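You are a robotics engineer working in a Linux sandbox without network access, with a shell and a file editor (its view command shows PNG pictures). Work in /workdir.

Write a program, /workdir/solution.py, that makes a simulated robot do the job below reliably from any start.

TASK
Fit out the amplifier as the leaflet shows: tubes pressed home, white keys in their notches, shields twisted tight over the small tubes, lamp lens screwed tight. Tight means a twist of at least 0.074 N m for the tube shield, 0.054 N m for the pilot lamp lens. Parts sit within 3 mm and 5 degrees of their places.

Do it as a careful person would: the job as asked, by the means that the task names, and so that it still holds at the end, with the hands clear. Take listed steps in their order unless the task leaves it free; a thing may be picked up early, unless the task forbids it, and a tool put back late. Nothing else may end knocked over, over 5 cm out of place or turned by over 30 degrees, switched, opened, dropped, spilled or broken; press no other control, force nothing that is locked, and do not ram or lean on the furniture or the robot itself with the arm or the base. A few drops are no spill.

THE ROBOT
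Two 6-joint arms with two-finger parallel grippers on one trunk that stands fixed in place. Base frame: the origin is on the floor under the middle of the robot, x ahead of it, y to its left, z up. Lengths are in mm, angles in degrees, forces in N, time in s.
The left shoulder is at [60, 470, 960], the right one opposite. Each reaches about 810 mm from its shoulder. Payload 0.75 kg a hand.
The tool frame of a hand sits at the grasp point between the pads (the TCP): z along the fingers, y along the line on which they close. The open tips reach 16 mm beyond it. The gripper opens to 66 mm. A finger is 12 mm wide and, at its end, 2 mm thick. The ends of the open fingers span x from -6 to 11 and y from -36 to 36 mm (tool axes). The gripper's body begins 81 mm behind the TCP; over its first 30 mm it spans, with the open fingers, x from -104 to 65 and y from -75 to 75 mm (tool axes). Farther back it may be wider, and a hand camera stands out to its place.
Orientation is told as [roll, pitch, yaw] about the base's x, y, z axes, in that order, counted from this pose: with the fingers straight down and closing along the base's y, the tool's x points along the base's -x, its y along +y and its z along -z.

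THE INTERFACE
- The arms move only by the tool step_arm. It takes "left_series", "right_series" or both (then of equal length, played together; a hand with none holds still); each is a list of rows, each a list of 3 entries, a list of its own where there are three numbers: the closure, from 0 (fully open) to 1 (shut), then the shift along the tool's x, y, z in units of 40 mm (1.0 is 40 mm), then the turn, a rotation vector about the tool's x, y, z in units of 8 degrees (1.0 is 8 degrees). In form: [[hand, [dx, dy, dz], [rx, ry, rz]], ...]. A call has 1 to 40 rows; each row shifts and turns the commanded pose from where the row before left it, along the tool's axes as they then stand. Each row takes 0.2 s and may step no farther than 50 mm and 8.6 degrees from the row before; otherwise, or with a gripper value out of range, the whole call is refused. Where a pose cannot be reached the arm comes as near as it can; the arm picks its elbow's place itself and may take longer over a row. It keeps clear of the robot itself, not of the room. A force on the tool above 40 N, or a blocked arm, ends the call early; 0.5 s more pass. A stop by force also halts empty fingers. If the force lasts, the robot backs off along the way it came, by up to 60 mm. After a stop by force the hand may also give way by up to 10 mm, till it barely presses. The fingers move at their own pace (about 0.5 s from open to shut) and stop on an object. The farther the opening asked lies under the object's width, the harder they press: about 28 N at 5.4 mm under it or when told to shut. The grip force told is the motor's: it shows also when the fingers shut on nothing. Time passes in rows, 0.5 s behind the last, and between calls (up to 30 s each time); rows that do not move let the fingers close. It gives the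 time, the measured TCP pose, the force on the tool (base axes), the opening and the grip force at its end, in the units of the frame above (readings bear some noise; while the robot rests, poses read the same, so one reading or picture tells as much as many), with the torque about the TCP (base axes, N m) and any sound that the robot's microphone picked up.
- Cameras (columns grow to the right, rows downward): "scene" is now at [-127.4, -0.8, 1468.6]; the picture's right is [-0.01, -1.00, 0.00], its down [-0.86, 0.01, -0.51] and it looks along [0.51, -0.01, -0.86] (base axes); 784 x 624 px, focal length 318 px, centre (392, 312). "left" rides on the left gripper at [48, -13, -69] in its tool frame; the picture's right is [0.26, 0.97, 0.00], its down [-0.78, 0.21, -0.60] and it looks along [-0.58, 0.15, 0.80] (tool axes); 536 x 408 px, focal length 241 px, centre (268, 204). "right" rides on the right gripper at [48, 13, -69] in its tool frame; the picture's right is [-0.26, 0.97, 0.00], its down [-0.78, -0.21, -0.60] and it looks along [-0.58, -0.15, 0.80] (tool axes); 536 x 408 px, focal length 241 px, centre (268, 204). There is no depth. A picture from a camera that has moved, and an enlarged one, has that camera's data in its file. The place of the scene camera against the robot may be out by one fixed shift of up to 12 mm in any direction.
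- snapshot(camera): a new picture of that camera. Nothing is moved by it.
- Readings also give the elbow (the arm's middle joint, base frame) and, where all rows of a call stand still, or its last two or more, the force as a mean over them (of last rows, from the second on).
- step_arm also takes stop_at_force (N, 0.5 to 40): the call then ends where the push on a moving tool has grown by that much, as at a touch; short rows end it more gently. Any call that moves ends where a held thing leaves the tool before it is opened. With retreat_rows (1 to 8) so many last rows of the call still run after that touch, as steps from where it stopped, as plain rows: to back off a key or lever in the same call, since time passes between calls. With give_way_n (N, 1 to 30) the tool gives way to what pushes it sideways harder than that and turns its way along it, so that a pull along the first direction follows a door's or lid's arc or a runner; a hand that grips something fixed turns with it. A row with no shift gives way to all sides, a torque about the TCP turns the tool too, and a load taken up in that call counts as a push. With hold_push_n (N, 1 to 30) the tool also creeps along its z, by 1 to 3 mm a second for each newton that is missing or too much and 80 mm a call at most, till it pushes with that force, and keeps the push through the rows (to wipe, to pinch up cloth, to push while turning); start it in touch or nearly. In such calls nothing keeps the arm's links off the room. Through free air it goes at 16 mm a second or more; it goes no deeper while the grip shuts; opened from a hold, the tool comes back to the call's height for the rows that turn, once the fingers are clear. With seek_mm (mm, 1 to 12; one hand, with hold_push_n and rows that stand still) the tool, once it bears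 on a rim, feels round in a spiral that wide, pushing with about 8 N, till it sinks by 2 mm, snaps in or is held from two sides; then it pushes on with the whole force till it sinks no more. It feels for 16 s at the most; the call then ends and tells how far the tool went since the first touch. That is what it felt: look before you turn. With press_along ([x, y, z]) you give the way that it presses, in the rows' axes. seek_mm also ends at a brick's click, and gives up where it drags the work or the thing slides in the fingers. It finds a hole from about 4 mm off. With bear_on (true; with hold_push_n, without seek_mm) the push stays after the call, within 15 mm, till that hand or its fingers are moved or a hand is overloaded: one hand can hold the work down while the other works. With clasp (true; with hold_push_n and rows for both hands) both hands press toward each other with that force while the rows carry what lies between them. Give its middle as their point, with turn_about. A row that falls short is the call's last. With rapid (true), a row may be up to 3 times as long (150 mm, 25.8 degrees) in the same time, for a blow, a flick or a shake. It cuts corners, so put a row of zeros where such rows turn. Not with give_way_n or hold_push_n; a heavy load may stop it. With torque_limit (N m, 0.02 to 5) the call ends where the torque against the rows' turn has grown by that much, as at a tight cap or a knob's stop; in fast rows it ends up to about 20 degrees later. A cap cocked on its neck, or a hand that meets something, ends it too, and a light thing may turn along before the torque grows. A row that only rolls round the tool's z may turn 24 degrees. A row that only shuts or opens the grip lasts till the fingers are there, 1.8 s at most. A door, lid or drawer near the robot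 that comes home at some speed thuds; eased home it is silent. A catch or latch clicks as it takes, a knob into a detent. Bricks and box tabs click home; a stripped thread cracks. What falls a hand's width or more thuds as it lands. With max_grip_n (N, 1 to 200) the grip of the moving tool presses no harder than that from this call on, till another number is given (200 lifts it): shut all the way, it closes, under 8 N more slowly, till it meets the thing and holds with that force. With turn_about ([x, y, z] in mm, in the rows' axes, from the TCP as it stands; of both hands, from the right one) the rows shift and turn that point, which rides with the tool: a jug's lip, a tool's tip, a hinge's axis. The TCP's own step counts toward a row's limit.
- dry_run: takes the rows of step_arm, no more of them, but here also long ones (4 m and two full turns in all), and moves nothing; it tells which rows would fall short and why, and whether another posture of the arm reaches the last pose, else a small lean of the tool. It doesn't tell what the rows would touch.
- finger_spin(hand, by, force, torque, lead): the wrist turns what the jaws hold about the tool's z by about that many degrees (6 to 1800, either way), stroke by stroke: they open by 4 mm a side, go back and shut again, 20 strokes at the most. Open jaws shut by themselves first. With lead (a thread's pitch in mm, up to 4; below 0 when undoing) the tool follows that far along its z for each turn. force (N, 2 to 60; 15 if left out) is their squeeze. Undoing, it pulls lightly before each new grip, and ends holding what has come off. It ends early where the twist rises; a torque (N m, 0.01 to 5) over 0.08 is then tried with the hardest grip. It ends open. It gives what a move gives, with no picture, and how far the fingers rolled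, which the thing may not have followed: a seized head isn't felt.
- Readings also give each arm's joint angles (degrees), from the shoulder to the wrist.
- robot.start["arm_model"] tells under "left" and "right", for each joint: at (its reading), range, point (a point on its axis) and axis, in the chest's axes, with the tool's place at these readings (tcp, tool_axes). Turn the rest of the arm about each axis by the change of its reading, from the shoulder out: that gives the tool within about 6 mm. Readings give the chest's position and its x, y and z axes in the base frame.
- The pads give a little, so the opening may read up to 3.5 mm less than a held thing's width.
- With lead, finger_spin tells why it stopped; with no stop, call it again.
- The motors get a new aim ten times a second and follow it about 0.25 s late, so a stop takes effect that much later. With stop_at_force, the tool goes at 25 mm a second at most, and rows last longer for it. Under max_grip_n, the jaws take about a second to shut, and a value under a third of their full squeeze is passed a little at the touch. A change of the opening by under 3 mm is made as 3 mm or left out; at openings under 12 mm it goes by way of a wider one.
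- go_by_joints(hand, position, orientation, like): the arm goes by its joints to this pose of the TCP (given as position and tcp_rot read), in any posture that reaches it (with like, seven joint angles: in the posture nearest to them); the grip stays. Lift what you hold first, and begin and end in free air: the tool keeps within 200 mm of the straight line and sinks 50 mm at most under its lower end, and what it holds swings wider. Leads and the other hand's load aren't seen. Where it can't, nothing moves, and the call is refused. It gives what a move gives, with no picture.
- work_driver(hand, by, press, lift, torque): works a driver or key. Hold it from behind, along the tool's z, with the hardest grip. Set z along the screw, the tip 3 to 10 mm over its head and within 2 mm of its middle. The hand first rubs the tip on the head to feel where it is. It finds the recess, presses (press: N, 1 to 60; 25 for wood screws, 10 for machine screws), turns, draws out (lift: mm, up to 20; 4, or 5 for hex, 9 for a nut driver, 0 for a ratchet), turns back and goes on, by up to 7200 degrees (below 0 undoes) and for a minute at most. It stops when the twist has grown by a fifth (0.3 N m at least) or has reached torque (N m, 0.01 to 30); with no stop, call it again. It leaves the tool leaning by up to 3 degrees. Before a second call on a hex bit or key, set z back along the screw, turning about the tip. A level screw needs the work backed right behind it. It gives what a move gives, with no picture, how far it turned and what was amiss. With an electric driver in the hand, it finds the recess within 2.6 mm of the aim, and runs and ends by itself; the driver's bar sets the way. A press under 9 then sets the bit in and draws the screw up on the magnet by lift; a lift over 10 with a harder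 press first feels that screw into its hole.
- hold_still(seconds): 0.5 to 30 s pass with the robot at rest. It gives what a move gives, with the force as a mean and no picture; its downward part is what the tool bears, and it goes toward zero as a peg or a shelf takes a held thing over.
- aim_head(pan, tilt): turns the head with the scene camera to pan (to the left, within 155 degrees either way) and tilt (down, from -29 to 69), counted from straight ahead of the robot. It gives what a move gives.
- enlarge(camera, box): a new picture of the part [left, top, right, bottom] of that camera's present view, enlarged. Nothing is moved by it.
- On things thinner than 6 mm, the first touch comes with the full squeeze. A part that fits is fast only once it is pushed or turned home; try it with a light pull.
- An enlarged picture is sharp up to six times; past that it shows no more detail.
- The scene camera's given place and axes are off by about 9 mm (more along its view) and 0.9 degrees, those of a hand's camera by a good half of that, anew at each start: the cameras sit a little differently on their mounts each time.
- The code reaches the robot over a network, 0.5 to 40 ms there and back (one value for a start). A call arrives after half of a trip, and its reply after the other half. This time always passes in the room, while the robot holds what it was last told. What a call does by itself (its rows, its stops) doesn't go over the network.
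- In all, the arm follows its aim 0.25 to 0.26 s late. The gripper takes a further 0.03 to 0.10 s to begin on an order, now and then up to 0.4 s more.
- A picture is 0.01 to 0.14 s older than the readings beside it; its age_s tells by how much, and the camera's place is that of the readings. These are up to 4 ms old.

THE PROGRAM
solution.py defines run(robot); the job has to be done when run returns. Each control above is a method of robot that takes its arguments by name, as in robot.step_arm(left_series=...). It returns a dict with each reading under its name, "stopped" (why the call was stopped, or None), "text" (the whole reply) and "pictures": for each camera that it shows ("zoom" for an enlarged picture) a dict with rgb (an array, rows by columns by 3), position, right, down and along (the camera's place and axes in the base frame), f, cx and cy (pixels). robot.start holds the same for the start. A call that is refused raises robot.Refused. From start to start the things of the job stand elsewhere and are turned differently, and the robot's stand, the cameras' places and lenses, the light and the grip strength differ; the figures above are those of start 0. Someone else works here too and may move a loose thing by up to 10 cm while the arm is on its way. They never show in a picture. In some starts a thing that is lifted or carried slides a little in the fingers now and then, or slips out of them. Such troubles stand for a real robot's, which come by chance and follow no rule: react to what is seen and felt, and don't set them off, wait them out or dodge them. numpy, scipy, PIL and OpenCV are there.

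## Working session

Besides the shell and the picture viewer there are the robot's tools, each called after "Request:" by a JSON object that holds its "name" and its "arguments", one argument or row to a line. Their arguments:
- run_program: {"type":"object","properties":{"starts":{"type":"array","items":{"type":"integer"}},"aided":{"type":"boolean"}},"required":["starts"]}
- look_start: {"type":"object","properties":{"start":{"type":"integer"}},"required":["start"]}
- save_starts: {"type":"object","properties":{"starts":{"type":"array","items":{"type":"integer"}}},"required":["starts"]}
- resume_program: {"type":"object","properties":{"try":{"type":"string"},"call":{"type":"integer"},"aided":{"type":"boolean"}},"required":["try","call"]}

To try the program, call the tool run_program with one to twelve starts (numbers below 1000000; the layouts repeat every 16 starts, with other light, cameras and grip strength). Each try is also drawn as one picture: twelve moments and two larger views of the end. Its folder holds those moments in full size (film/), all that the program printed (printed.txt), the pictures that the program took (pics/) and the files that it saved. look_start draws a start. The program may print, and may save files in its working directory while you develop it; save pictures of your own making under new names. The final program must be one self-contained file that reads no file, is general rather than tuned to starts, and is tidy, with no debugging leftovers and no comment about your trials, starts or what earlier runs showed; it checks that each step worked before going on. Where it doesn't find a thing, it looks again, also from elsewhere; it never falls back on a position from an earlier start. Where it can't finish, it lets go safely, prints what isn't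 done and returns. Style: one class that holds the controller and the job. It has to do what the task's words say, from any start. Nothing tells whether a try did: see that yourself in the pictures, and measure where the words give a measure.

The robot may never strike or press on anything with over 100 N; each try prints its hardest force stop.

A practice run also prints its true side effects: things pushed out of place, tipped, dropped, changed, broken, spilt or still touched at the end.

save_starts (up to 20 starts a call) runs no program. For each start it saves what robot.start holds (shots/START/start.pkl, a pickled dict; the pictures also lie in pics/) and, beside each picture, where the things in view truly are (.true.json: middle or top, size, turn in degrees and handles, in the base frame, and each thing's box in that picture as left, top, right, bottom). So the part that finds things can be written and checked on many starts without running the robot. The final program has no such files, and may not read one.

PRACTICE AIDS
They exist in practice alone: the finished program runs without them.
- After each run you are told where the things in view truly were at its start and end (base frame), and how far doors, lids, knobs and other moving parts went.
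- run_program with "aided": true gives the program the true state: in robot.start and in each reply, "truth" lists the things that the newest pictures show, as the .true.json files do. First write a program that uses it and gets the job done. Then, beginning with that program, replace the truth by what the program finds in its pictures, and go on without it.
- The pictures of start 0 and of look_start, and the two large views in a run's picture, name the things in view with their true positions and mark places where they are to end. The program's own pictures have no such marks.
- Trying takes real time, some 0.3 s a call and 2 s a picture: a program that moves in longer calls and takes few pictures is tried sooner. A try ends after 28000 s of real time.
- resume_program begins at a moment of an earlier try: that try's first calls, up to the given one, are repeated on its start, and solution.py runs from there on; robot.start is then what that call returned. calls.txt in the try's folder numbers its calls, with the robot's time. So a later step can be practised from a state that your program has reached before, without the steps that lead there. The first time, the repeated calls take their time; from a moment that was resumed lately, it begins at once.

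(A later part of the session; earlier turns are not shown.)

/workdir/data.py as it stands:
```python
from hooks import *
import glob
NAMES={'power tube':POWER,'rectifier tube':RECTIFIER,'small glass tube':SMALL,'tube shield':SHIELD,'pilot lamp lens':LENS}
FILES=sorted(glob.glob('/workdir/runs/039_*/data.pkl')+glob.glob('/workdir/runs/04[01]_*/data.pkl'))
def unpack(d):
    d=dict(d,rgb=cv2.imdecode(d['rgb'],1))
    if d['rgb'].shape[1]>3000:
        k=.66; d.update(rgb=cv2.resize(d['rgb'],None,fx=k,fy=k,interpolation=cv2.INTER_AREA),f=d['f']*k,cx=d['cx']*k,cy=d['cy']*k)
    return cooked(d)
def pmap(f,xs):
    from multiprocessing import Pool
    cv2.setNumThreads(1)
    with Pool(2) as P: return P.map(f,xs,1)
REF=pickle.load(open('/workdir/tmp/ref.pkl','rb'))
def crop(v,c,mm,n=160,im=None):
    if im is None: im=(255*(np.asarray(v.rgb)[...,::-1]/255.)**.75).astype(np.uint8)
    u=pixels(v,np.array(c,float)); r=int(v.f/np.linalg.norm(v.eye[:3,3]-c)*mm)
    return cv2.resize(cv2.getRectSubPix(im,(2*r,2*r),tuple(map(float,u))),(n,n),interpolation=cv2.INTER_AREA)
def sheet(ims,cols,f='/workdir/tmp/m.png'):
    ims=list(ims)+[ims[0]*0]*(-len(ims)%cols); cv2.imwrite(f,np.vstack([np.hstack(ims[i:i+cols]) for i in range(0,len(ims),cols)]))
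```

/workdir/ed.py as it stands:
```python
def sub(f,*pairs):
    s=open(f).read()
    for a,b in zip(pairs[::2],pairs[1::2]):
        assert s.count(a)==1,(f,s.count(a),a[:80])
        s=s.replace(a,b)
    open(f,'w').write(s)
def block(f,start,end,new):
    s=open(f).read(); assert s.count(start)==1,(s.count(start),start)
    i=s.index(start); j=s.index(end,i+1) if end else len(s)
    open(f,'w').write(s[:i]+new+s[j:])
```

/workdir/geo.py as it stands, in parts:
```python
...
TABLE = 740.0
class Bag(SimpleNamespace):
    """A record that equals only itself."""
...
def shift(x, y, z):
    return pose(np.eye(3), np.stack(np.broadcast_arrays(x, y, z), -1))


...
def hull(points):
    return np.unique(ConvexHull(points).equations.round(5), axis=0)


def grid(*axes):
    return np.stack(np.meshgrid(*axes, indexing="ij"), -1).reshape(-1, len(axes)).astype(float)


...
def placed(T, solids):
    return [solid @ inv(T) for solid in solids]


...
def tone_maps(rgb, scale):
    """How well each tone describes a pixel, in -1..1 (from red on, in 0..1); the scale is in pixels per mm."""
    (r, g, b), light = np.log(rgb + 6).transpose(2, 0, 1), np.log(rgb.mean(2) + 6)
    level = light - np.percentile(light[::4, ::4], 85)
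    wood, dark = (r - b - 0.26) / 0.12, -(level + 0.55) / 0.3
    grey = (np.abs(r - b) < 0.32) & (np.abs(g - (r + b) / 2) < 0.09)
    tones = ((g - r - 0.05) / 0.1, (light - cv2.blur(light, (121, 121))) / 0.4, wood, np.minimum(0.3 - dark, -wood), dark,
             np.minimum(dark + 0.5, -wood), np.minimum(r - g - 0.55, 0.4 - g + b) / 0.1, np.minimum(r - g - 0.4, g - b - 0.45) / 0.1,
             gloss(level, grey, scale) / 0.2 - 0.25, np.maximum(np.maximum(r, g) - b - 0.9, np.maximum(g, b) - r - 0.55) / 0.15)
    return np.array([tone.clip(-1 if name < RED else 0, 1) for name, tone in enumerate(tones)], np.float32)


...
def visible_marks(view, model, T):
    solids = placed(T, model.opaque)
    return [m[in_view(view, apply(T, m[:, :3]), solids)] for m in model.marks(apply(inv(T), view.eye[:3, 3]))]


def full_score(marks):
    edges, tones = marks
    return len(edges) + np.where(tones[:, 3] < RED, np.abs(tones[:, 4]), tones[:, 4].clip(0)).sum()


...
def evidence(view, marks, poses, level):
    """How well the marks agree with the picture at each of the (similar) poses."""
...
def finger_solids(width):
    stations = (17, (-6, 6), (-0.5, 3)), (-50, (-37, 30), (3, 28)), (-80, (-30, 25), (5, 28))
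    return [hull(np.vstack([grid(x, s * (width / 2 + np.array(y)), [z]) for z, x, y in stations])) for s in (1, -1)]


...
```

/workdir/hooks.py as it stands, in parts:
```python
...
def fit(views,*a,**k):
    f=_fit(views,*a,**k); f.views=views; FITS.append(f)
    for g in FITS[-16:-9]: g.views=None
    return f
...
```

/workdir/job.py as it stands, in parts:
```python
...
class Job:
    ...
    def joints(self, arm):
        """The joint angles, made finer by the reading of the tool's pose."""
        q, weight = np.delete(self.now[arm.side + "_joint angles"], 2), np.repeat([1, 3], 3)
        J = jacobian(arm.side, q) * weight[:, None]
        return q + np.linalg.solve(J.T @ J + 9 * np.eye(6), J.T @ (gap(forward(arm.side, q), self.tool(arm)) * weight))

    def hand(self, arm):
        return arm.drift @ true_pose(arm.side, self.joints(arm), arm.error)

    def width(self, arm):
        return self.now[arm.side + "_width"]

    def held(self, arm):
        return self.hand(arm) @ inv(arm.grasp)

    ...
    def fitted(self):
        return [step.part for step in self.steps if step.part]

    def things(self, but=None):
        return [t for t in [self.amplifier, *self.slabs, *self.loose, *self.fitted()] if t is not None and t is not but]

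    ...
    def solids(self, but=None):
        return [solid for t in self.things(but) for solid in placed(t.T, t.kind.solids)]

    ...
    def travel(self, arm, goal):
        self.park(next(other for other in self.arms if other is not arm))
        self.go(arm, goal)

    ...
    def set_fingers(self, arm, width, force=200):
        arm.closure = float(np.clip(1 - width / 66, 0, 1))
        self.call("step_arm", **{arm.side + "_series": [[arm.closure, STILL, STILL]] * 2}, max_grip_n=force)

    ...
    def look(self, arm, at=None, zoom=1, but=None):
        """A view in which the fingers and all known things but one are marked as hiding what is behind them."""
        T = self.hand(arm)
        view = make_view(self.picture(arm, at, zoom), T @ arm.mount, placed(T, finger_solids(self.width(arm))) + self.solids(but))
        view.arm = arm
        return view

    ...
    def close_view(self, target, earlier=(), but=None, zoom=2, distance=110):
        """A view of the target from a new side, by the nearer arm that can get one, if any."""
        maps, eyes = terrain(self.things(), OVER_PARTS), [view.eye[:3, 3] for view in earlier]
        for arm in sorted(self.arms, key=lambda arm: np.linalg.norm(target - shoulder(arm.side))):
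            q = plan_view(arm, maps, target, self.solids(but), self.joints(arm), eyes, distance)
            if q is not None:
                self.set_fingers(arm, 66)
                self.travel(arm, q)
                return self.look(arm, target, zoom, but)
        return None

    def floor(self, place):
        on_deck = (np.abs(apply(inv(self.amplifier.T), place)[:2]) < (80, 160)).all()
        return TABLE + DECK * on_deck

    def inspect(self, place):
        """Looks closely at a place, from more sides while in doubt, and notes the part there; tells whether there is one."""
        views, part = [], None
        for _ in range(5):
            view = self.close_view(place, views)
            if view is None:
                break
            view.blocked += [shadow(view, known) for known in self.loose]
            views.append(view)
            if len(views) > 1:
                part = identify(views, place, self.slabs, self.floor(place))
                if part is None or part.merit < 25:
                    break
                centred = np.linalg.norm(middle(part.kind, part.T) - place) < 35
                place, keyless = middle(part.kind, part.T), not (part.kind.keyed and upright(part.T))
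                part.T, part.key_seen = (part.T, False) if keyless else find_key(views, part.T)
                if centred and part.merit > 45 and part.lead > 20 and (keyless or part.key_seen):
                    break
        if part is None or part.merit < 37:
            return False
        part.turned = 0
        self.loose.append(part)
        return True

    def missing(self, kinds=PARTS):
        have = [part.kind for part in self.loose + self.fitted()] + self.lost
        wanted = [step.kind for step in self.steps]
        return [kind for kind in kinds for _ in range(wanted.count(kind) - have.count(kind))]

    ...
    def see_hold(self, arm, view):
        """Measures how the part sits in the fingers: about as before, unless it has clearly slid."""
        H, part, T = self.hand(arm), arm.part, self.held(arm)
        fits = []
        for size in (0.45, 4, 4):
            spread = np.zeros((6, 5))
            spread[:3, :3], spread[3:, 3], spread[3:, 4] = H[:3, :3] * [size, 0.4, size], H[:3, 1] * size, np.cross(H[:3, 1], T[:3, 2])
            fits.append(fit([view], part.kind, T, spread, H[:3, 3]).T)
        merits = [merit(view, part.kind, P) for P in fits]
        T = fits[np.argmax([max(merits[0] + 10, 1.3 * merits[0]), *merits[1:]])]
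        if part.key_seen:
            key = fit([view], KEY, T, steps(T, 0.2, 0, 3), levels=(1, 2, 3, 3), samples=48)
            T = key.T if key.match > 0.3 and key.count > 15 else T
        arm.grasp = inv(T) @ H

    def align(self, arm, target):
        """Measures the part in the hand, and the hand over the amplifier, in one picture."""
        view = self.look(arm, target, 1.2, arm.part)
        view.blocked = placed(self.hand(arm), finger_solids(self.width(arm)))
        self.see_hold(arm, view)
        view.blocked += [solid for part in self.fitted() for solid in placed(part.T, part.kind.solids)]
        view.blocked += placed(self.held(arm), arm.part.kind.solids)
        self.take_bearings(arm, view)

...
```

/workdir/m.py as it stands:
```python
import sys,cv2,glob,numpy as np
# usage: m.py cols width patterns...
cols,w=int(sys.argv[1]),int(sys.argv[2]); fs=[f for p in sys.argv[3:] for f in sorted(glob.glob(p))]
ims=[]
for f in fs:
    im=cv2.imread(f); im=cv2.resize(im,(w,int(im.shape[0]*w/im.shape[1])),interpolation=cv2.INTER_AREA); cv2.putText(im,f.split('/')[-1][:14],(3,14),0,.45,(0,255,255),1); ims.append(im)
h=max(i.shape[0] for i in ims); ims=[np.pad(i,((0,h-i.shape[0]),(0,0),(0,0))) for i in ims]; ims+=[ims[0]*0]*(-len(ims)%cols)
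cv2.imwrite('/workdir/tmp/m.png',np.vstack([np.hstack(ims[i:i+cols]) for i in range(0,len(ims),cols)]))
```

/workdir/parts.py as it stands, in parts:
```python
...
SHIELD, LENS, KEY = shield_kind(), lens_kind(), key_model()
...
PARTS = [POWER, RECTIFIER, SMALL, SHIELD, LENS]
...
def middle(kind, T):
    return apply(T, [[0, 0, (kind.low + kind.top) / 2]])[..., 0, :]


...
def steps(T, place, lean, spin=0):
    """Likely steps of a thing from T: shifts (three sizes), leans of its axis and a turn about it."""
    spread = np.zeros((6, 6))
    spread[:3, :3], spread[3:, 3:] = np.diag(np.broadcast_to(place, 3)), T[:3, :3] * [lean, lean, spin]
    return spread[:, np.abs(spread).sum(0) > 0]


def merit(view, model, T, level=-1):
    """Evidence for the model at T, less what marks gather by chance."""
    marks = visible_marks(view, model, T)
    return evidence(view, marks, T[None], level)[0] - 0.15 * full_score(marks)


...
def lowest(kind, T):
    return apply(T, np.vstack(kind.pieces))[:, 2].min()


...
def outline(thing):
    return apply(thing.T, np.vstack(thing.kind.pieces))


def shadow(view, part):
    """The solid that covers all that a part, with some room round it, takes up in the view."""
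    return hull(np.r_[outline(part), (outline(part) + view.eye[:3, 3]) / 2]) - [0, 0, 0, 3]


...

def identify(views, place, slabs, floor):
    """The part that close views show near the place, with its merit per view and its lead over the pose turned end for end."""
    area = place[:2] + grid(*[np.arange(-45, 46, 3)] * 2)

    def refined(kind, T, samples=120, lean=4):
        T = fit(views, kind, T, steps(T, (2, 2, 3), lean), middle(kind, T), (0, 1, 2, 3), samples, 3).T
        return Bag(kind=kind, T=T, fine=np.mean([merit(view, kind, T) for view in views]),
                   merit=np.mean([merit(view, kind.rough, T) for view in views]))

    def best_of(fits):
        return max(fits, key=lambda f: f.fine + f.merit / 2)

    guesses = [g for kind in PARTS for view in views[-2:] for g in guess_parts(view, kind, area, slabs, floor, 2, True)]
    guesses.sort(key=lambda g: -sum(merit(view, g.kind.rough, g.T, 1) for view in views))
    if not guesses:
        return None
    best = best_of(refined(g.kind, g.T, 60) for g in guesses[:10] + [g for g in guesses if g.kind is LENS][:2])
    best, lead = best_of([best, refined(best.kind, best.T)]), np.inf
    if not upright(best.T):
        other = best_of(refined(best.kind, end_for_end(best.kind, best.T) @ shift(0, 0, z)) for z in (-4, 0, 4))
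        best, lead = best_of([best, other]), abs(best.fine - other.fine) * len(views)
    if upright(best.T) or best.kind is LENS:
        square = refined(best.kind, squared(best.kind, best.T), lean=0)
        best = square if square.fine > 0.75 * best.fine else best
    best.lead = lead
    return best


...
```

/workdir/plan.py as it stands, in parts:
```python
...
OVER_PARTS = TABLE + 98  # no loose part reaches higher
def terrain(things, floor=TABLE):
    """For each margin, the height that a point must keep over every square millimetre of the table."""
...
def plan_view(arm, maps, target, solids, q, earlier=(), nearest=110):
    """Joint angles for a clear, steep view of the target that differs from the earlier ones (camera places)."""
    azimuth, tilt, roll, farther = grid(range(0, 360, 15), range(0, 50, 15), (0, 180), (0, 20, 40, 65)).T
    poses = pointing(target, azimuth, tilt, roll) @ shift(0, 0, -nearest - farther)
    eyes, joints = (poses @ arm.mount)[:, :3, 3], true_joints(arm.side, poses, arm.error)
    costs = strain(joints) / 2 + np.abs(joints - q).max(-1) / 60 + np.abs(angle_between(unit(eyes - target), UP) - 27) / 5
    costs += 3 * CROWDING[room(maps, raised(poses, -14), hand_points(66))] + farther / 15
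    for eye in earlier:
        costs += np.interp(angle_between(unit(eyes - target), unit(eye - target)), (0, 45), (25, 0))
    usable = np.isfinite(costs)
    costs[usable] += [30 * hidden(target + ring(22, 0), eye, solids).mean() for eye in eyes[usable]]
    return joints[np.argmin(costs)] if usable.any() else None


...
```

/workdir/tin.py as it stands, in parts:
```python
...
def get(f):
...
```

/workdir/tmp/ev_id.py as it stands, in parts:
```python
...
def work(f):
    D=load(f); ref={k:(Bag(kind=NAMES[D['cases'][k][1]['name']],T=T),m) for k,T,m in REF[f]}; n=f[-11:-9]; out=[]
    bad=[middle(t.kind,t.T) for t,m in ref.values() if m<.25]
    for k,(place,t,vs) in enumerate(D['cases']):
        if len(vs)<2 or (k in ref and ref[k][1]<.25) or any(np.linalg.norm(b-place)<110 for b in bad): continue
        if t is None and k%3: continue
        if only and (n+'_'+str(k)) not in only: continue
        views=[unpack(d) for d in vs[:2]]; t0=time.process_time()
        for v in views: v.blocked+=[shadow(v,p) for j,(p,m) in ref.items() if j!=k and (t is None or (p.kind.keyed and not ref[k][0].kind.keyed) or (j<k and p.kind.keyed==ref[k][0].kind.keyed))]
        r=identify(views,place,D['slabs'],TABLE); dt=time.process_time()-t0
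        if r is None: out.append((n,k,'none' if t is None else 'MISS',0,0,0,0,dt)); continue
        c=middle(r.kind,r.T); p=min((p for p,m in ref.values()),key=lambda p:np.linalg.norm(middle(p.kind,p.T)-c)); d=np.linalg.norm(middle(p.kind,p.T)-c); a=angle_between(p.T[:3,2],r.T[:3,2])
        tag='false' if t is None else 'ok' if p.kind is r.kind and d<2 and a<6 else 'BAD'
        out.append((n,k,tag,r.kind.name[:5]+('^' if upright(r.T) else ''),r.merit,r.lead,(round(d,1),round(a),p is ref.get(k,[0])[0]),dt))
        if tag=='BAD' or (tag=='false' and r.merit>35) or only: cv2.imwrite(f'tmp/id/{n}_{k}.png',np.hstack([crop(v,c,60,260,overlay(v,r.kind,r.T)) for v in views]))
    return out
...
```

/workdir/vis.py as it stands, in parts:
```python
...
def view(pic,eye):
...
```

```bash
cd /workdir; python3 - <<'E'
from ed import *
sub('geo.py',"np.minimum(dark + 0.5, -wood), np.minimum(r - g - 0.55, 0.4 - g + b) / 0.1, np.minimum(r - g - 0.4, g - b - 0.45) / 0.1,",
"np.minimum(dark + 0.5, -wood), (r - g - np.maximum(g - b + 0.1, 0.4)) / 0.1, np.minimum(r - g - 0.36, g - b - 0.4) / 0.1,")
sub('parts.py','''def merit(view, model, T, level=-1):
    """Evidence for the model at T, less what marks gather by chance."""
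    marks = visible_marks(view, model, T)
    return evidence(view, marks, T[None], level)[0] - 0.15 * full_score(marks)''','''def merit(view, model, T, level=-1, slack=0):
    """Evidence for the model at T, less what marks gather by chance; the view may be out by the slack (mm)."""
    marks, offsets = visible_marks(view, model, T), np.linspace(-slack, slack, 5 if slack else 1)
    poses = shift(*view.eye[:3, :3] @ grid(offsets, offsets, [0]).T) @ T
    return evidence(view, marks, poses, level).max() - 0.15 * full_score(marks)''',
'''def identify(views, place, slabs, floor):
    """The part that close views show near the place, with its merit per view and its lead over the pose turned end for end."""''',
'''def identify(views, place, slabs, floor, expected):
    """The part that close views show near the place, with its merit per view and its lead over the pose turned end for end."""''',
'''        return Bag(kind=kind, T=T, fine=np.mean([merit(view, kind, T) for view in views]),
                   merit=np.mean([merit(view, kind.rough, T) for view in views]))
''','''        fine, rough = (np.mean(np.sort([merit(view, model, T, slack=1.2) for view in views])[len(views) > 2:]) for model in (kind, kind.rough))
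        doubt = 4 * max(TABLE - 4 - lowest(kind, T), 0) + 10 * (kind not in expected)
        return Bag(kind=kind, T=T, fine=fine - doubt, merit=rough)
''',"    best = best_of(refined(g.kind, g.T, 60) for g in guesses[:10] + [g for g in guesses if g.kind is LENS][:2])","    best = best_of(refined(g.kind, g.T, 60) for g in guesses[:10] + [g for g in guesses[10:] if g.kind is LENS][:3])",
"- [0, 0, 0, 3]","- [0, 0, 0, 2]")
sub('job.py',"identify(views, place, self.slabs, self.floor(place))","identify(views, place, self.slabs, self.floor(place), self.missing())")
sub('tmp/ev_id.py',"D['slabs'],TABLE)","D['slabs'],TABLE,PARTS)")
E
time ./py tmp/ev_id.py
```

```text
time 4.0
lens 0 merit [] 0.0 lead [] false 0 []
lens^ 12 merit [88. 89. 94. 96. 96. 96.] 96.0 lead [inf inf inf inf inf inf] false 0 []
power 7 merit [66. 68. 73. 75. 78. 83.] 75.0 lead [ 75.  77.  87.  91. 102. 107.] false 3 [51.  8.  5.]
power^ 19 merit [69. 74. 75. 77. 78. 79.] 82.0 lead [inf inf inf inf inf inf] false 0 []
recti 5 merit [ 78.  88.  89.  90. 101.] 89.0 lead [162. 177. 194. 203. 221.] false 1 [22.]
recti^ 7 merit [87. 89. 90. 92. 93. 93.] 92.0 lead [inf inf inf inf inf inf] false 8 [22. 19. 18. 15. 15. 14.]
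shiel 47 merit [52. 60. 61. 66. 66. 67.] 84.0 lead [ 6. 18. 19. 19. 20. 22.] false 4 [21. 12. 11.  7.]
shiel^ 0 merit [] 0.0 lead [] false 2 [11. 10.]
small 27 merit [51. 52. 53. 55. 56. 58.] 64.0 lead [29. 32. 39. 40. 40. 41.] false 12 [22. 20. 18. 17. 12. 11.]
small^ 14 merit [47. 54. 56. 57. 61. 62.] 63.0 lead [inf inf inf inf inf inf] false 2 [12.  7.]
('32', 10, 'BAD', 'lens') 50 47 (np.float64(0.9), 6, True)
('33', 6, 'BAD', 'small') 60 27 (np.float64(3.0), 3, True)
('37', 14, 'BAD', 'lens^') 101 99 (np.float64(0.5), 6, True)
('38', 10, 'ok', 'shiel') 79 26 (np.float64(0.8), 0, False)
('39', 0, 'ok', 'small^') 73 99 (np.float64(0.7), 1, False)
('41', 11, 'BAD', 'shiel') 85 36 (np.float64(2.9), 0, True)
('43', 8, 'BAD', 'lens^') 102 99 (np.float64(0.8), 7, True)
('43', 11, 'BAD', 'shiel') 89 43 (np.float64(2.5), 1, True)
('45', 3, 'BAD', 'small') 66 49 (np.float64(2.0), 1, True)
('46', 7, 'BAD', 'recti^') 83 99 (np.float64(2.5), 1, True)
real	6m26.128s
user	12m2.968s
sys	0m0.377s
```

```bash
cd /workdir; ls tmp/id; cat > tmp/t.py <<'E'
from tin import *
def work(f):
    views,place,slabs=get(f); s=f[5:]
    for n in range(2,min(len(views),3)+1):
        r=identify(views[:n],place,slabs,TABLE+DECK*(place[2]>800),PARTS)
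        if r: s+=f' | {n} {r.kind.name} m{r.merit:.0f} l{r.lead:.0f} {middle(r.kind,r.T).round()} {r.T[:3,2].round(2)}'
    print(s,flush=True)
pmap(work,['runs/041_start16/inspect_%d.pkl'%n for n in (227,270,325,574,604)]+['runs/041_start23/inspect_209.pkl','runs/041_start22/inspect_104.pkl','runs/041_start22/inspect_428.pkl'])
E
./py tmp/t.py; ./py m.py 3 520 'tmp/id/*.png'
```

```text
32_10.png
33_6.png
34_6.png
37_14.png
41_11.png
43_11.png
43_8.png
45_3.png
46_7.png
041_start16/inspect_270.pkl | 2 lens m21 linf [554. -12. 804.] [ 0.  -0.2  1. ]
041_start16/inspect_325.pkl | 2 lens m21 l5 [553. -12. 806.] [ 0.9  0.4 -0.2]
041_start16/inspect_227.pkl | 2 lens m42 l21 [ 583. -313.  747.] [ 0.8  0.6 -0. ] | 3 lens m30 l41 [ 581. -315.  750.] [ 0.7  0.8 -0. ]
041_start16/inspect_604.pkl | 2 small tube m9 l34 [601. 362. 753.] [ 0.1 -1.  -0.2]
041_start16/inspect_574.pkl | 2 rectifier m87 linf [329.  -1. 779.] [ 0. -0.  1.]
041_start23/inspect_209.pkl | 2 rectifier m25 linf [681. 320. 779.] [-0.4 -0.1  0.9]
041_start22/inspect_104.pkl | 2 shield m85 l26 [ 528. -422.  762.] [ 0.9 -0.4 -0. ] | 3 shield m81 l27 [ 528. -421.  762.] [ 0.9 -0.4 -0. ]
041_start22/inspect_428.pkl | 2 rectifier m69 l151 [402.  88. 754.] [-0.9 -0.4 -0.1] | 3 rectifier m89 l288 [402.  87. 753.] [-0.9 -0.4 -0. ]
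```

View /workdir/tmp/m.png

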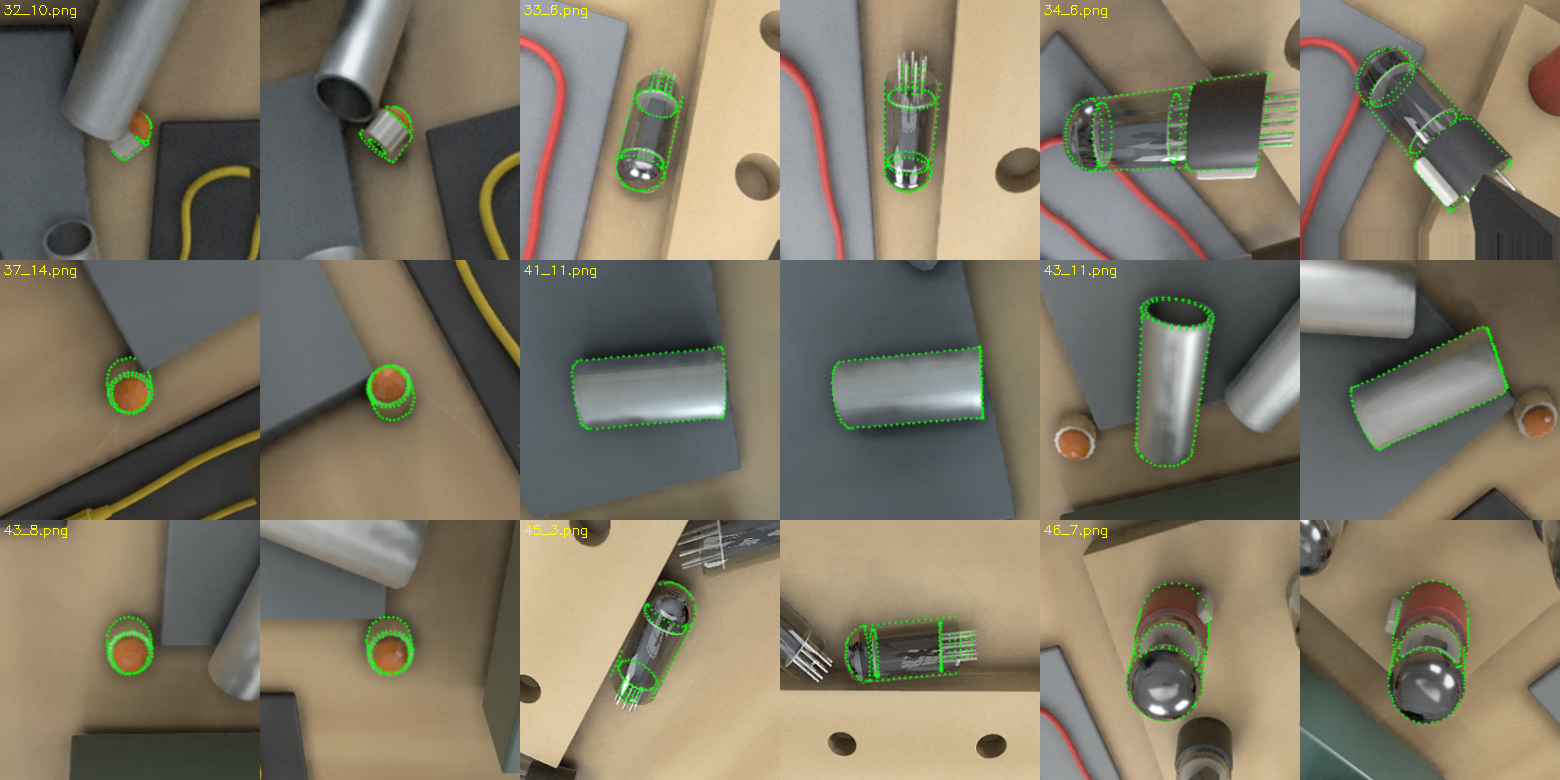

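```bash
cd /workdir; python3 - <<'E'
from ed import *
sub('parts.py',"return hull(np.r_[outline(part), (outline(part) + view.eye[:3, 3]) / 2]) - [0, 0, 0, 2]",
"return hull(np.r_[outline(part), 0.75 * outline(part) + 0.25 * view.eye[:3, 3]]) - [0, 0, 0, np.interp(view.eye[2, 3], (1000, 1400), (1.5, 4))]")
sub('plan.py','''    return joints[np.argmin(costs)] if usable.any() else None''','''    return Bag(cost=costs.min() + 8 * arm.parked, arm=arm, joints=joints[np.argmin(costs)])''',
'''"""Joint angles for a clear, steep view of the target that differs from the earlier ones (camera places)."""''','''"""The arm's best clear, steep view of the target that differs from the earlier ones (camera places)."""''')
block('job.py','        """A view of the target from a new side','    def floor(self','''        """A view of the target from a new side, if either hand can get one."""
        maps, eyes = terrain(self.things(), OVER_PARTS), [view.eye[:3, 3] for view in earlier]
        best = min((plan_view(arm, maps, target, self.solids(but), self.joints(arm), eyes, distance) for arm in self.arms),
                   key=lambda plan: plan.cost)
        if not np.isfinite(best.cost):
            return None
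        self.set_fingers(best.arm, 66)
        self.travel(best.arm, best.joints)
        return self.look(best.arm, target, zoom, but)

''')
sub('job.py',"centred and part.merit > 45","centred and part.merit > 48","if part is None or part.merit < 37:","if part is None or part.merit < 32:",
"""            key = fit([view], KEY, T, steps(T, 0.2, 0, 3), levels=(1, 2, 3, 3), samples=48)
            T = key.T if key.match > 0.3 and key.count > 15 else T
""","""            keyed = fit([view], KEY, T, steps(T, 0.2, 0, 3), levels=(1, 2, 3, 3), samples=48).T
            T = keyed if merit(view, KEY, keyed) > 14 else T
""","""        view.blocked = placed(self.hand(arm), finger_solids(self.width(arm)))
        self.see_hold(arm, view)
        view.blocked += [solid for part in self.fitted() for solid in placed(part.T, part.kind.solids)]
        view.blocked += placed(self.held(arm), arm.part.kind.solids)
""","""        self.see_hold(arm, view)
        view.blocked = placed(self.hand(arm), finger_solids(self.width(arm))) + placed(self.held(arm), arm.part.kind.solids)
        view.blocked += [solid for part in self.fitted() for solid in placed(part.T, part.kind.solids)]
""")
E
./py -c "import solution"; cat solution.py
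```

```text
import sys; sys.path.insert(0,'/workdir')
from hooks import *
def run(robot):
    j=Dev(robot); guarded(j,j.run)
```

Request:
{"name": "run_program", "arguments": {
  "starts": [16,17,18,19,20,22,23,29],
  "aided": true
}}

```text
start 16: the program ran to its end; ended at 2092 s after 1493 calls; force stops 0; side effects: none; picture: runs/042_start16/film.png
truly, at the start (base frame, mm): amplifier chassis middle [520.0, -65.0, 801.0], turned -90.0 degrees; power tube middle [529.0, 351.0, 793.0], turned -44.0 degrees; power tube middle [537.0, 284.0, 793.0], turned -139.0 degrees; rectifier tube middle [430.0, 400.0, 755.0], turned 128.0 degrees; small glass tube middle [427.0, 336.0, 750.0], turned 78.0 degrees; small glass tube middle [366.0, 184.0, 751.0], turned -176.0 degrees; small glass tube middle [435.0, 248.0, 750.0], turned 168.0 degrees; tube shield middle [584.0, -271.0, 757.0], turned -18.0 degrees; tube shield middle [421.0, -572.0, 754.0], turned 67.0 degrees; tube shield middle [558.0, -393.0, 763.0], turned -175.0 degrees; pilot lamp lens middle [587.0, -309.0, 749.0], turned 128.0 degrees; tube holder middle [510.0, 279.0, 749.0], turned -84.0 degrees; shield board middle [505.0, -355.0, 744.0], turned -90.0 degrees; red patch lead middle [642.0, 280.0, 748.0]
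truly, at the end (base frame, mm): amplifier chassis middle [520.0, -65.0, 801.0], turned -90.0 degrees; power tube middle [556.0, -65.0, 841.0], turned -90.0 degrees; power tube middle [556.0, -7.0, 841.0], turned -90.0 degrees; rectifier tube middle [556.0, -123.0, 835.0], turned -90.0 degrees; small glass tube middle [480.0, 49.0, 824.0], turned 42.0 degrees; small glass tube middle [480.0, -90.0, 824.0], turned 165.0 degrees; tube shield middle [480.0, -90.0, 827.0], turned 118.0 degrees; tube shield middle [480.0, -20.0, 827.0], turned -134.0 degrees; tube shield middle [480.0, 50.0, 827.0], turned 130.0 degrees; pilot lamp lens middle [480.0, -175.0, 808.0], turned 53.0 degrees
0.43/198 | true-est [-2.1 -0.3 -0.1] tilt 0/0 key0
[1461] STATE review right power tube t=2059 cpu=222
[1465] height right power tube 0.2 m0.43/205 | true-est [-2.4  0.1  0.5] tilt 0/1 key0
[1465] STATE review rectifier tube t=2063 cpu=223
[1472] height rectifier tube 2.3 m0.41/198 | true-est [-1.9 -0.1 -1.6] tilt 0/1 key0
[1472] STATE review tube shield 1 t=2070 cpu=223
[1477] height tube shield 1 -1.0 m0.50/154 | true-est [-0.4 -0.2  0.9] tilt 0/0
[1477] STATE review tube shield 2 t=2075 cpu=224
[1482] height tube shield 2 0.5 m0.57/152 | true-est [-0.1 -0.1 -0.6] tilt 0/0
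[1482] STATE review tube shield 3 t=2080 cpu=225
[1486] height tube shield 3 0.2 m0.57/156 | true-est [-0.1 -0.1 -0.3] tilt 0/0
[1486] STATE review pilot lamp lens t=2084 cpu=226
[1490] height pilot lamp lens -0.2 m0.55/128 | true-est [-0.  -0.   0.4] tilt 0/0
[1490] STATE park  t=2088 cpu=227
[1490] STATE park  t=2088 cpu=227
Not done: right power tube
[1493] END t 2092.4 cpu 227 troubles 0 ['right power tube']
.

start 17: the program ran to its end; ended at 2180 s after 1717 calls; force stops 0; side effects: none; picture: runs/042_start17/film.png
truly, at the start (base frame, mm): amplifier chassis middle [520.0, -65.0, 801.0], turned -90.0 degrees; power tube middle [532.0, 314.0, 793.0], turned -50.0 degrees; power tube middle [411.0, 273.0, 754.0], turned 166.0 degrees; rectifier tube middle [448.0, 124.0, 755.0], turned 80.0 degrees; small glass tube middle [581.0, 233.0, 750.0], turned -92.0 degrees; small glass tube middle [473.0, 245.0, 779.0], turned -90.0 degrees; small glass tube middle [473.0, 369.0, 750.0], turned -163.0 degrees; tube shield middle [463.0, -256.0, 759.0], turned 134.0 degrees; tube shield middle [495.0, -456.0, 759.0], turned -112.0 degrees; tube shield middle [322.0, -450.0, 754.0], turned -176.0 degrees; pilot lamp lens middle [477.0, -320.0, 758.0], turned 70.0 degrees; tube holder middle [505.0, 245.0, 749.0], turned -90.0 degrees; red patch lead middle [642.0, 280.0, 748.0]; red plug middle [621.0, 386.0, 751.0], turned 0.0 degrees; grey cable mat middle [680.0, 305.0, 742.0], turned -90.0 degrees; red plug middle [661.0, 386.0, 751.0], turned 0.0 degrees
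truly, at the end (base frame, mm): amplifier chassis middle [520.0, -65.0, 801.0], turned -90.0 degrees; power tube middle [556.0, -7.0, 841.0], turned -91.0 degrees; power tube middle [556.0, -65.0, 841.0], turned -90.0 degrees; rectifier tube middle [556.0, -123.0, 835.0], turned -90.0 degrees; small glass tube middle [480.0, -90.0, 824.0], turned -163.0 degrees; small glass tube middle [480.0, -20.0, 824.0], turned 54.0 degrees; tube shield middle [480.0, -90.0, 827.0], turned -17.0 degrees; tube shield middle [480.0, -20.0, 827.0], turned 19.0 degrees; tube shield middle [480.0, 50.0, 827.0], turned -5.0 degrees; pilot lamp lens middle [485.0, -144.0, 804.0], turned -66.0 degrees
array([470., 262.]), array([ 482., -356.])]
[1689] STATE review left power tube t=2148 cpu=409
[1694] height left power tube 0.9 m0.41/197 | true-est [-2.3 -0.1 -0.2] tilt 0/1 key-1
[1694] STATE review right power tube t=2156 cpu=409
[1698] height right power tube 1.2 m0.42/197 | true-est [-1.7 -0.2 -0.5] tilt 0/0 key-0
[1698] STATE review rectifier tube t=2160 cpu=410
[1702] height rectifier tube 0.9 m0.48/202 | true-est [-2.3  0.2 -0.2] tilt 0/0 key-0
[1702] STATE review tube shield 1 t=2164 cpu=411
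[1706] height tube shield 1 -0.5 m0.59/155 | true-est [-0.3 -0.   0.4] tilt 0/0
[1706] STATE review tube shield 2 t=2168 cpu=412
[1710] height tube shield 2 -0.8 m0.60/153 | true-est [-0.4  0.1  0.7] tilt 0/0
[1710] STATE review tube shield 3 t=2171 cpu=412
[1714] height tube shield 3 -1.8 m0.59/151 | true-est [-0.3  0.3  1.7] tilt 0/0
[1714] STATE park  t=2175 cpu=413
[1717] STATE park  t=2180 cpu=413
Not done: pilot lamp lens
[1717] END t 2180.1 cpu 413 troubles 4 ['pilot lamp lens']
.

start 18: the program ran to its end; ended at 1470 s after 1038 calls; force stops 0; side effects: none; picture: runs/042_start18/film.png
truly, at the start (base frame, mm): amplifier chassis middle [520.0, -15.0, 801.0], turned -90.0 degrees; power tube middle [532.0, 363.0, 793.0], turned -50.0 degrees; power tube middle [532.0, 296.0, 793.0], turned -145.0 degrees; rectifier tube middle [531.0, 224.0, 787.0], turned -65.0 degrees; small glass tube middle [447.0, 423.0, 750.0], turned 104.0 degrees; small glass tube middle [473.0, 295.0, 779.0], turned -90.0 degrees; small glass tube middle [464.0, 177.0, 750.0], turned -96.0 degrees; tube shield middle [547.0, -315.0, 762.0], turned -108.0 degrees; tube shield middle [474.0, -269.0, 763.0], turned -141.0 degrees; tube shield middle [355.0, -186.0, 754.0], turned 141.0 degrees; pilot lamp lens middle [488.0, -208.0, 749.0], turned -52.0 degrees; tube holder middle [505.0, 295.0, 749.0], turned -90.0 degrees; shield board middle [505.0, -305.0, 744.0], turned -90.0 degrees; red patch lead middle [642.0, 330.0, 748.0]; red plug middle [621.0, 436.0, 751.0], turned 0.0 degrees; grey cable mat middle [680.0, 355.0, 742.0], turned -90.0 degrees
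truly, at the end (base frame, mm): amplifier chassis middle [519.0, -15.0, 801.0], turned -90.0 degrees; power tube middle [555.0, -15.0, 841.0], turned -90.0 degrees; power tube middle [555.0, 43.0, 841.0], turned -90.0 degrees; rectifier tube middle [556.0, -73.0, 835.0], turned -90.0 degrees; small glass tube middle [479.0, -40.0, 824.0], turned -95.0 degrees; tube shield middle [479.0, -40.0, 827.0], turned 36.0 degrees; tube shield middle [479.0, 100.0, 827.0], turned 174.0 degrees; tube shield middle [479.0, 30.0, 827.0], turned 9.0 degrees; pilot lamp lens middle [480.0, -125.0, 808.0], turned -71.0 degrees
ft power tube 1.0 m0.50/194 | true-est [-2.  -0.  -0.3] tilt 0/0 key-0
[1005] STATE review right power tube t=1435 cpu=209
[1009] height right power tube 0.9 m0.46/197 | true-est [-2.1  0.2 -0.2] tilt 0/0 key-0
[1009] STATE review rectifier tube t=1439 cpu=210
[1013] height rectifier tube 0.3 m0.49/204 | true-est [-1.4  0.2  0.4] tilt 0/1 key-0
[1013] STATE review tube shield 1 t=1443 cpu=210
[1019] height tube shield 1 -0.3 m0.59/154 | true-est [ 0.1 -0.   0.2] tilt 0/0
[1019] STATE review tube shield 2 t=1449 cpu=211
[1023] height tube shield 2 -0.9 m0.63/155 | true-est [0.1 0.4 0.8] tilt 0/1
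[1023] STATE review tube shield 3 t=1453 cpu=212
[1028] height tube shield 3 0.3 m0.60/153 | true-est [ 0.   0.  -0.4] tilt 0/0
[1028] STATE review pilot lamp lens t=1458 cpu=213
[1032] height pilot lamp lens 0.1 m0.56/129 | true-est [0.9 0.3 0.2] tilt 0/0
[1032] STATE park  t=1462 cpu=214
[1038] STATE park  t=1470 cpu=214
The amplifier is fitted out.
[1038] END t 1469.5 cpu 214 troubles 3 []
.

start 19: the program ran to its end; ended at 1509 s after 1049 calls; force stops 0; side effects: none; picture: runs/042_start19/film.png
truly, at the start (base frame, mm): amplifier chassis middle [570.0, 35.0, 801.0], turned -90.0 degrees; power tube middle [582.0, 414.0, 793.0], turned -50.0 degrees; power tube middle [582.0, 346.0, 793.0], turned -145.0 degrees; rectifier tube middle [582.0, 216.0, 779.0], turned 60.0 degrees; small glass tube middle [523.0, 415.0, 779.0], turned -90.0 degrees; small glass tube middle [481.0, 332.0, 750.0], turned 171.0 degrees; small glass tube middle [527.0, 227.0, 750.0], turned -89.0 degrees; tube shield middle [632.0, -193.0, 754.0], turned -18.0 degrees; tube shield middle [503.0, -210.0, 762.0], turned 103.0 degrees; tube shield middle [558.0, -245.0, 763.0], turned -115.0 degrees; pilot lamp lens middle [530.0, -348.0, 758.0], turned 141.0 degrees; shield board middle [544.0, -270.0, 744.0], turned -88.0 degrees
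truly, at the end (base frame, mm): amplifier chassis middle [570.0, 35.0, 801.0], turned -90.0 degrees; power tube middle [606.0, 35.0, 841.0], turned -91.0 degrees; power tube middle [606.0, 93.0, 841.0], turned -89.0 degrees; rectifier tube middle [606.0, -23.0, 835.0], turned -91.0 degrees; small glass tube middle [530.0, 10.0, 824.0], turned 129.0 degrees; small glass tube middle [530.0, 80.0, 824.0], turned 169.0 degrees; tube shield middle [530.0, 10.0, 827.0], turned -168.0 degrees; tube shield middle [530.0, 80.0, 827.0], turned 110.0 degrees; tube shield middle [530.0, 150.0, 827.0], turned 151.0 degrees; pilot lamp lens middle [530.0, -75.0, 808.0], turned 127.0 degrees
er tube 0.5 m0.42/200 | true-est [-2.3 -0.2  0.2] tilt 0/0 key1
[1020] STATE review right power tube t=1480 cpu=234
[1024] height right power tube 0.9 m0.48/209 | true-est [-2.  -0.  -0.2] tilt 0/0 key-1
[1024] STATE review rectifier tube t=1483 cpu=235
[1028] height rectifier tube 1.4 m0.52/208 | true-est [-2.3 -0.2 -0.7] tilt 0/1 key-1
[1028] STATE review tube shield 1 t=1487 cpu=236
[1034] height tube shield 1 -0.0 m0.59/157 | true-est [-0.2 -0.1 -0.1] tilt 0/0
[1034] STATE review tube shield 2 t=1492 cpu=237
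[1038] height tube shield 2 -0.9 m0.54/154 | true-est [-0.4 -0.2  0.8] tilt 0/0
[1038] STATE review tube shield 3 t=1496 cpu=237
[1042] height tube shield 3 -0.3 m0.49/152 | true-est [-0.2 -0.1  0.2] tilt 0/0
[1042] STATE review pilot lamp lens t=1500 cpu=238
[1046] height pilot lamp lens 0.0 m0.64/129 | true-est [-0.  -0.2  0.2] tilt 0/2
[1046] STATE park  t=1504 cpu=239
[1046] STATE park  t=1504 cpu=239
The amplifier is fitted out.
[1049] END t 1508.9 cpu 239 troubles 1 []
.

start 20: the program ran to its end; ended at 1322 s after 926 calls; force stops 0; side effects: none; picture: runs/042_start20/film.png
truly, at the start (base frame, mm): amplifier chassis middle [578.0, 38.0, 801.0], turned -91.0 degrees; power tube middle [581.0, 414.0, 793.0], turned -50.0 degrees; power tube middle [582.0, 347.0, 793.0], turned -145.0 degrees; rectifier tube middle [581.0, 274.0, 787.0], turned -65.0 degrees; small glass tube middle [482.0, 372.0, 750.0], turned 96.0 degrees; small glass tube middle [484.0, 464.0, 750.0], turned 66.0 degrees; small glass tube middle [480.0, 268.0, 750.0], turned -173.0 degrees; tube shield middle [423.0, -424.0, 754.0], turned 35.0 degrees; tube shield middle [505.0, -285.0, 762.0], turned -72.0 degrees; tube shield middle [593.0, -203.0, 763.0], turned 2.0 degrees; pilot lamp lens middle [517.0, -182.0, 758.0], turned 158.0 degrees; shield board middle [552.0, -255.0, 744.0], turned -88.0 degrees
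truly, at the end (base frame, mm): amplifier chassis middle [578.0, 38.0, 801.0], turned -91.0 degrees; power tube middle [614.0, 38.0, 841.0], turned -91.0 degrees; power tube middle [615.0, 96.0, 841.0], turned -91.0 degrees; rectifier tube middle [613.0, -20.0, 835.0], turned -91.0 degrees; small glass tube middle [539.0, 84.0, 824.0], turned -164.0 degrees; small glass tube middle [538.0, 14.0, 824.0], turned 154.0 degrees; tube shield middle [540.0, 154.0, 827.0], turned -78.0 degrees; tube shield middle [539.0, 84.0, 827.0], turned 116.0 degrees; tube shield middle [538.0, 14.0, 827.0], turned 105.0 degrees; pilot lamp lens middle [536.0, -71.0, 808.0], turned 170.0 degrees
96] height left power tube 0.9 m0.40/196 | true-est [-2.2  0.5 -0.2] tilt 0/0 key-0
[896] STATE review right power tube t=1292 cpu=186
[900] height right power tube 0.5 m0.44/208 | true-est [-2.2  0.6  0.2] tilt 0/0 key-0
[900] STATE review rectifier tube t=1295 cpu=187
[904] height rectifier tube 1.3 m0.54/208 | true-est [-2.2  0.7 -0.6] tilt 0/1 key0
[904] STATE review tube shield 1 t=1299 cpu=188
[910] height tube shield 1 0.5 m0.61/157 | true-est [-0.1  0.4 -0.6] tilt 0/0
[910] STATE review tube shield 2 t=1305 cpu=189
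[914] height tube shield 2 0.2 m0.59/156 | true-est [-0.1  0.2 -0.3] tilt 0/0
[914] STATE review tube shield 3 t=1308 cpu=189
[918] height tube shield 3 -0.6 m0.52/156 | true-est [0.  0.1 0.5] tilt 0/1
[918] STATE review pilot lamp lens t=1312 cpu=190
[923] height pilot lamp lens -0.4 m0.62/129 | true-est [-0.4  0.2  0.7] tilt 0/0
[923] STATE park  t=1317 cpu=191
[923] STATE park  t=1317 cpu=191
The amplifier is fitted out.
[926] END t 1322.2 cpu 191 troubles 1 []
.

start 22: the program ran to its end; ended at 1667 s after 1148 calls; force stops 0; side effects: none; picture: runs/042_start22/film.png
truly, at the start (base frame, mm): amplifier chassis middle [570.0, -65.0, 801.0], turned -90.0 degrees; power tube middle [582.0, 313.0, 793.0], turned -50.0 degrees; power tube middle [582.0, 246.0, 793.0], turned -145.0 degrees; rectifier tube middle [561.0, 116.0, 755.0], turned -96.0 degrees; small glass tube middle [475.0, 224.0, 750.0], turned 158.0 degrees; small glass tube middle [633.0, 145.0, 750.0], turned -111.0 degrees; small glass tube middle [478.0, 172.0, 750.0], turned -100.0 degrees; tube shield middle [537.0, -418.0, 763.0], turned 65.0 degrees; tube shield middle [509.0, -258.0, 760.0], turned 40.0 degrees; tube shield middle [626.0, -391.0, 761.0], turned -101.0 degrees; pilot lamp lens middle [538.0, -384.0, 758.0], turned -173.0 degrees; shield board middle [555.0, -355.0, 744.0], turned -90.0 degrees
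truly, at the end (base frame, mm): amplifier chassis middle [570.0, -65.0, 801.0], turned -90.0 degrees; power tube middle [606.0, -65.0, 841.0], turned -90.0 degrees; power tube middle [606.0, -7.0, 841.0], turned -92.0 degrees; rectifier tube middle [606.0, -123.0, 835.0], turned -87.0 degrees; small glass tube middle [689.0, 139.0, 751.0], turned 150.0 degrees; tube shield middle [530.0, -20.0, 827.0], turned 1.0 degrees; tube shield middle [509.0, -258.0, 760.0], turned 40.0 degrees; tube shield middle [530.0, 50.0, 827.0], turned 81.0 degrees; pilot lamp lens middle [530.0, -175.0, 808.0], turned 159.0 degrees; tube holder middle [548.0, 265.0, 749.0], turned -89.0 degrees; red patch lead middle [692.0, 280.0, 748.0]; amplifier leaflet middle [810.0, -69.0, 873.0], turned -92.0 degrees; grey cable mat middle [730.0, 305.0, 742.0], turned -90.0 degrees; blue patch lead middle [769.0, 280.0, 748.0]; red plug middle [711.0, 386.0, 751.0], turned 0.0 degrees; blue plug middle [749.0, 386.0, 751.0], turned 0.0 degrees
ot lamp lens t=1617 cpu=311
[1109] height pilot lamp lens 0.8 m0.63/129 | true-est [ 0.4 -0.2 -0.6] tilt 0/1
[1109] STATE advance small tube 3 t=1621 cpu=312
Trouble: there is no way to grasp the small tube
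[1109] recover
[1111] STATE survey  t=1625 cpu=313
[1117] survey amp [573.5 -70.5] -0.4 [array([547., 261.]), array([ 550., -360.])]
[1117] STATE advance small tube 3 t=1630 cpu=315
[1129] inspect [687. 132. 748.] 2 small tube m69 l62 [687. 132. 748.] tilt91  | true-est [1.5 0.2 3.3] tilt 90/91
Trouble: there is no way to grasp the small tube
[1129] recover
[1130] STATE survey  t=1649 cpu=320
[1136] survey amp [573.5 -70.5] -0.4 [array([547., 261.]), array([ 550., -360.])]
[1136] STATE advance small tube 3 t=1654 cpu=323
[1148] inspect [687. 132. 748.] 2 small tube m66 l34 [687. 133. 748.] tilt91  | true-est [1.2 0.1 3.4] tilt 90/91
Trouble: there is no way to grasp the small tube
[1148] recover
[1148] ABORT
[1148] END t 1667.0 cpu 328 troubles 9 ['small tube 3', 'tube shield 3']
.

start 23: the program ran to its end; ended at 1585 s after 1104 calls; force stops 0; side effects: none; picture: runs/042_start23/film.png
truly, at the start (base frame, mm): amplifier chassis middle [570.0, -65.0, 801.0], turned -90.0 degrees; power tube middle [582.0, 313.0, 793.0], turned -50.0 degrees; power tube middle [582.0, 246.0, 793.0], turned -145.0 degrees; rectifier tube middle [637.0, 171.0, 755.0], turned -17.0 degrees; small glass tube middle [523.0, 315.0, 779.0], turned -90.0 degrees; small glass tube middle [482.0, 335.0, 750.0], turned -9.0 degrees; small glass tube middle [473.0, 200.0, 750.0], turned 146.0 degrees; tube shield middle [480.0, -265.0, 753.0], turned 164.0 degrees; tube shield middle [512.0, -346.0, 763.0], turned 59.0 degrees; tube shield middle [622.0, -310.0, 761.0], turned -70.0 degrees; pilot lamp lens middle [536.0, -396.0, 758.0], turned -149.0 degrees
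truly, at the end (base frame, mm): amplifier chassis middle [569.0, -65.0, 801.0], turned -90.0 degrees; power tube middle [606.0, -7.0, 841.0], turned -90.0 degrees; power tube middle [605.0, -65.0, 841.0], turned -89.0 degrees; rectifier tube middle [605.0, -123.0, 835.0], turned -85.0 degrees; tube shield middle [530.0, -20.0, 827.0], turned 97.0 degrees; tube shield middle [530.0, 50.0, 827.0], turned 84.0 degrees; tube shield middle [529.0, -90.0, 827.0], turned 93.0 degrees; pilot lamp lens middle [529.0, -175.0, 808.0], turned -179.0 degrees
ower tube 0.1 m0.47/198 | true-est [-1.5 -0.4  0.6] tilt 0/0 key-0
[1076] STATE review right power tube t=1557 cpu=249
[1080] height right power tube 0.4 m0.46/200 | true-est [-2.5 -0.   0.3] tilt 0/1 key1
[1080] STATE review rectifier tube t=1560 cpu=250
[1084] height rectifier tube 1.0 m0.54/209 | true-est [-2.4 -0.1 -0.3] tilt 0/1 key5
[1084] STATE review tube shield 1 t=1564 cpu=251
[1088] height tube shield 1 -0.5 m0.51/154 | true-est [ 0.6 -0.1  0.4] tilt 0/0
[1088] STATE review tube shield 2 t=1568 cpu=252
[1092] height tube shield 2 -0.5 m0.51/152 | true-est [ 0.6 -0.2  0.4] tilt 0/0
[1092] STATE review tube shield 3 t=1572 cpu=252
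[1097] height tube shield 3 0.3 m0.59/154 | true-est [-0.  -0.  -0.4] tilt 0/0
[1097] STATE review pilot lamp lens t=1577 cpu=253
[1101] height pilot lamp lens 0.5 m0.58/129 | true-est [ 0.2  0.1 -0.2] tilt 0/1
[1101] STATE park  t=1581 cpu=254
[1101] STATE park  t=1581 cpu=254
The amplifier is fitted out.
[1104] END t 1584.9 cpu 254 troubles 0 []
.

start 29: the program ran to its end; ended at 1662 s after 1128 calls; force stops 0; side effects: none; picture: runs/042_start29/film.png
truly, at the start (base frame, mm): amplifier chassis middle [520.0, -15.0, 801.0], turned -90.0 degrees; power tube middle [462.0, 428.0, 755.0], turned 96.0 degrees; power tube middle [583.0, 317.0, 756.0], turned -176.0 degrees; rectifier tube middle [531.0, 224.0, 787.0], turned -65.0 degrees; small glass tube middle [432.0, 190.0, 750.0], turned 23.0 degrees; small glass tube middle [433.0, 327.0, 750.0], turned 6.0 degrees; small glass tube middle [422.0, 271.0, 750.0], turned 134.0 degrees; tube shield middle [468.0, -353.0, 763.0], turned -180.0 degrees; tube shield middle [460.0, -241.0, 762.0], turned 65.0 degrees; tube shield middle [572.0, -461.0, 754.0], turned -39.0 degrees; pilot lamp lens middle [529.0, -259.0, 758.0], turned 85.0 degrees; tube holder middle [505.0, 295.0, 749.0], turned -90.0 degrees; shield board middle [505.0, -305.0, 744.0], turned -90.0 degrees; red patch lead middle [642.0, 330.0, 748.0]; red plug middle [621.0, 436.0, 751.0], turned 0.0 degrees; grey cable mat middle [680.0, 355.0, 742.0], turned -90.0 degrees
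truly, at the end (base frame, mm): amplifier chassis middle [520.0, -15.0, 801.0], turned -90.0 degrees; power tube middle [556.0, 43.0, 841.0], turned -90.0 degrees; power tube middle [556.0, -15.0, 841.0], turned -91.0 degrees; rectifier tube middle [556.0, -73.0, 835.0], turned -90.0 degrees; small glass tube middle [480.0, -40.0, 824.0], turned 145.0 degrees; small glass tube middle [480.0, 30.0, 824.0], turned -109.0 degrees; small glass tube middle [480.0, 100.0, 824.0], turned -166.0 degrees; tube shield middle [480.0, 100.0, 827.0], turned -33.0 degrees; tube shield middle [480.0, 30.0, 827.0], turned -144.0 degrees; tube shield middle [480.0, -40.0, 827.0], turned 20.0 degrees; pilot lamp lens middle [480.0, -125.0, 808.0], turned 88.0 degrees
ower tube 2.1 m0.42/194 | true-est [-1.9  0.1 -1.4] tilt 0/1 key0
[1098] STATE review right power tube t=1632 cpu=271
[1102] height right power tube 1.8 m0.39/203 | true-est [-1.9  0.1 -1.1] tilt 0/1 key-1
[1102] STATE review rectifier tube t=1635 cpu=272
[1106] height rectifier tube 1.1 m0.39/208 | true-est [-2.1 -0.1 -0.4] tilt 0/1 key0
[1106] STATE review tube shield 1 t=1639 cpu=273
[1112] height tube shield 1 -0.5 m0.48/155 | true-est [-0.1 -0.3  0.4] tilt 0/0
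[1112] STATE review tube shield 2 t=1645 cpu=274
[1116] height tube shield 2 -0.4 m0.52/154 | true-est [ 0.1 -0.4  0.3] tilt 0/0
[1116] STATE review tube shield 3 t=1648 cpu=274
[1120] height tube shield 3 0.1 m0.51/153 | true-est [ 0.  -0.2 -0.2] tilt 0/0
[1120] STATE review pilot lamp lens t=1652 cpu=275
[1124] height pilot lamp lens 0.2 m0.54/128 | true-est [-0.1 -0.3  0.1] tilt 0/1
[1124] STATE park  t=1656 cpu=276
[1124] STATE park  t=1656 cpu=276
The amplifier is fitted out.
[1128] END t 1661.8 cpu 276 troubles 0 []
.
```

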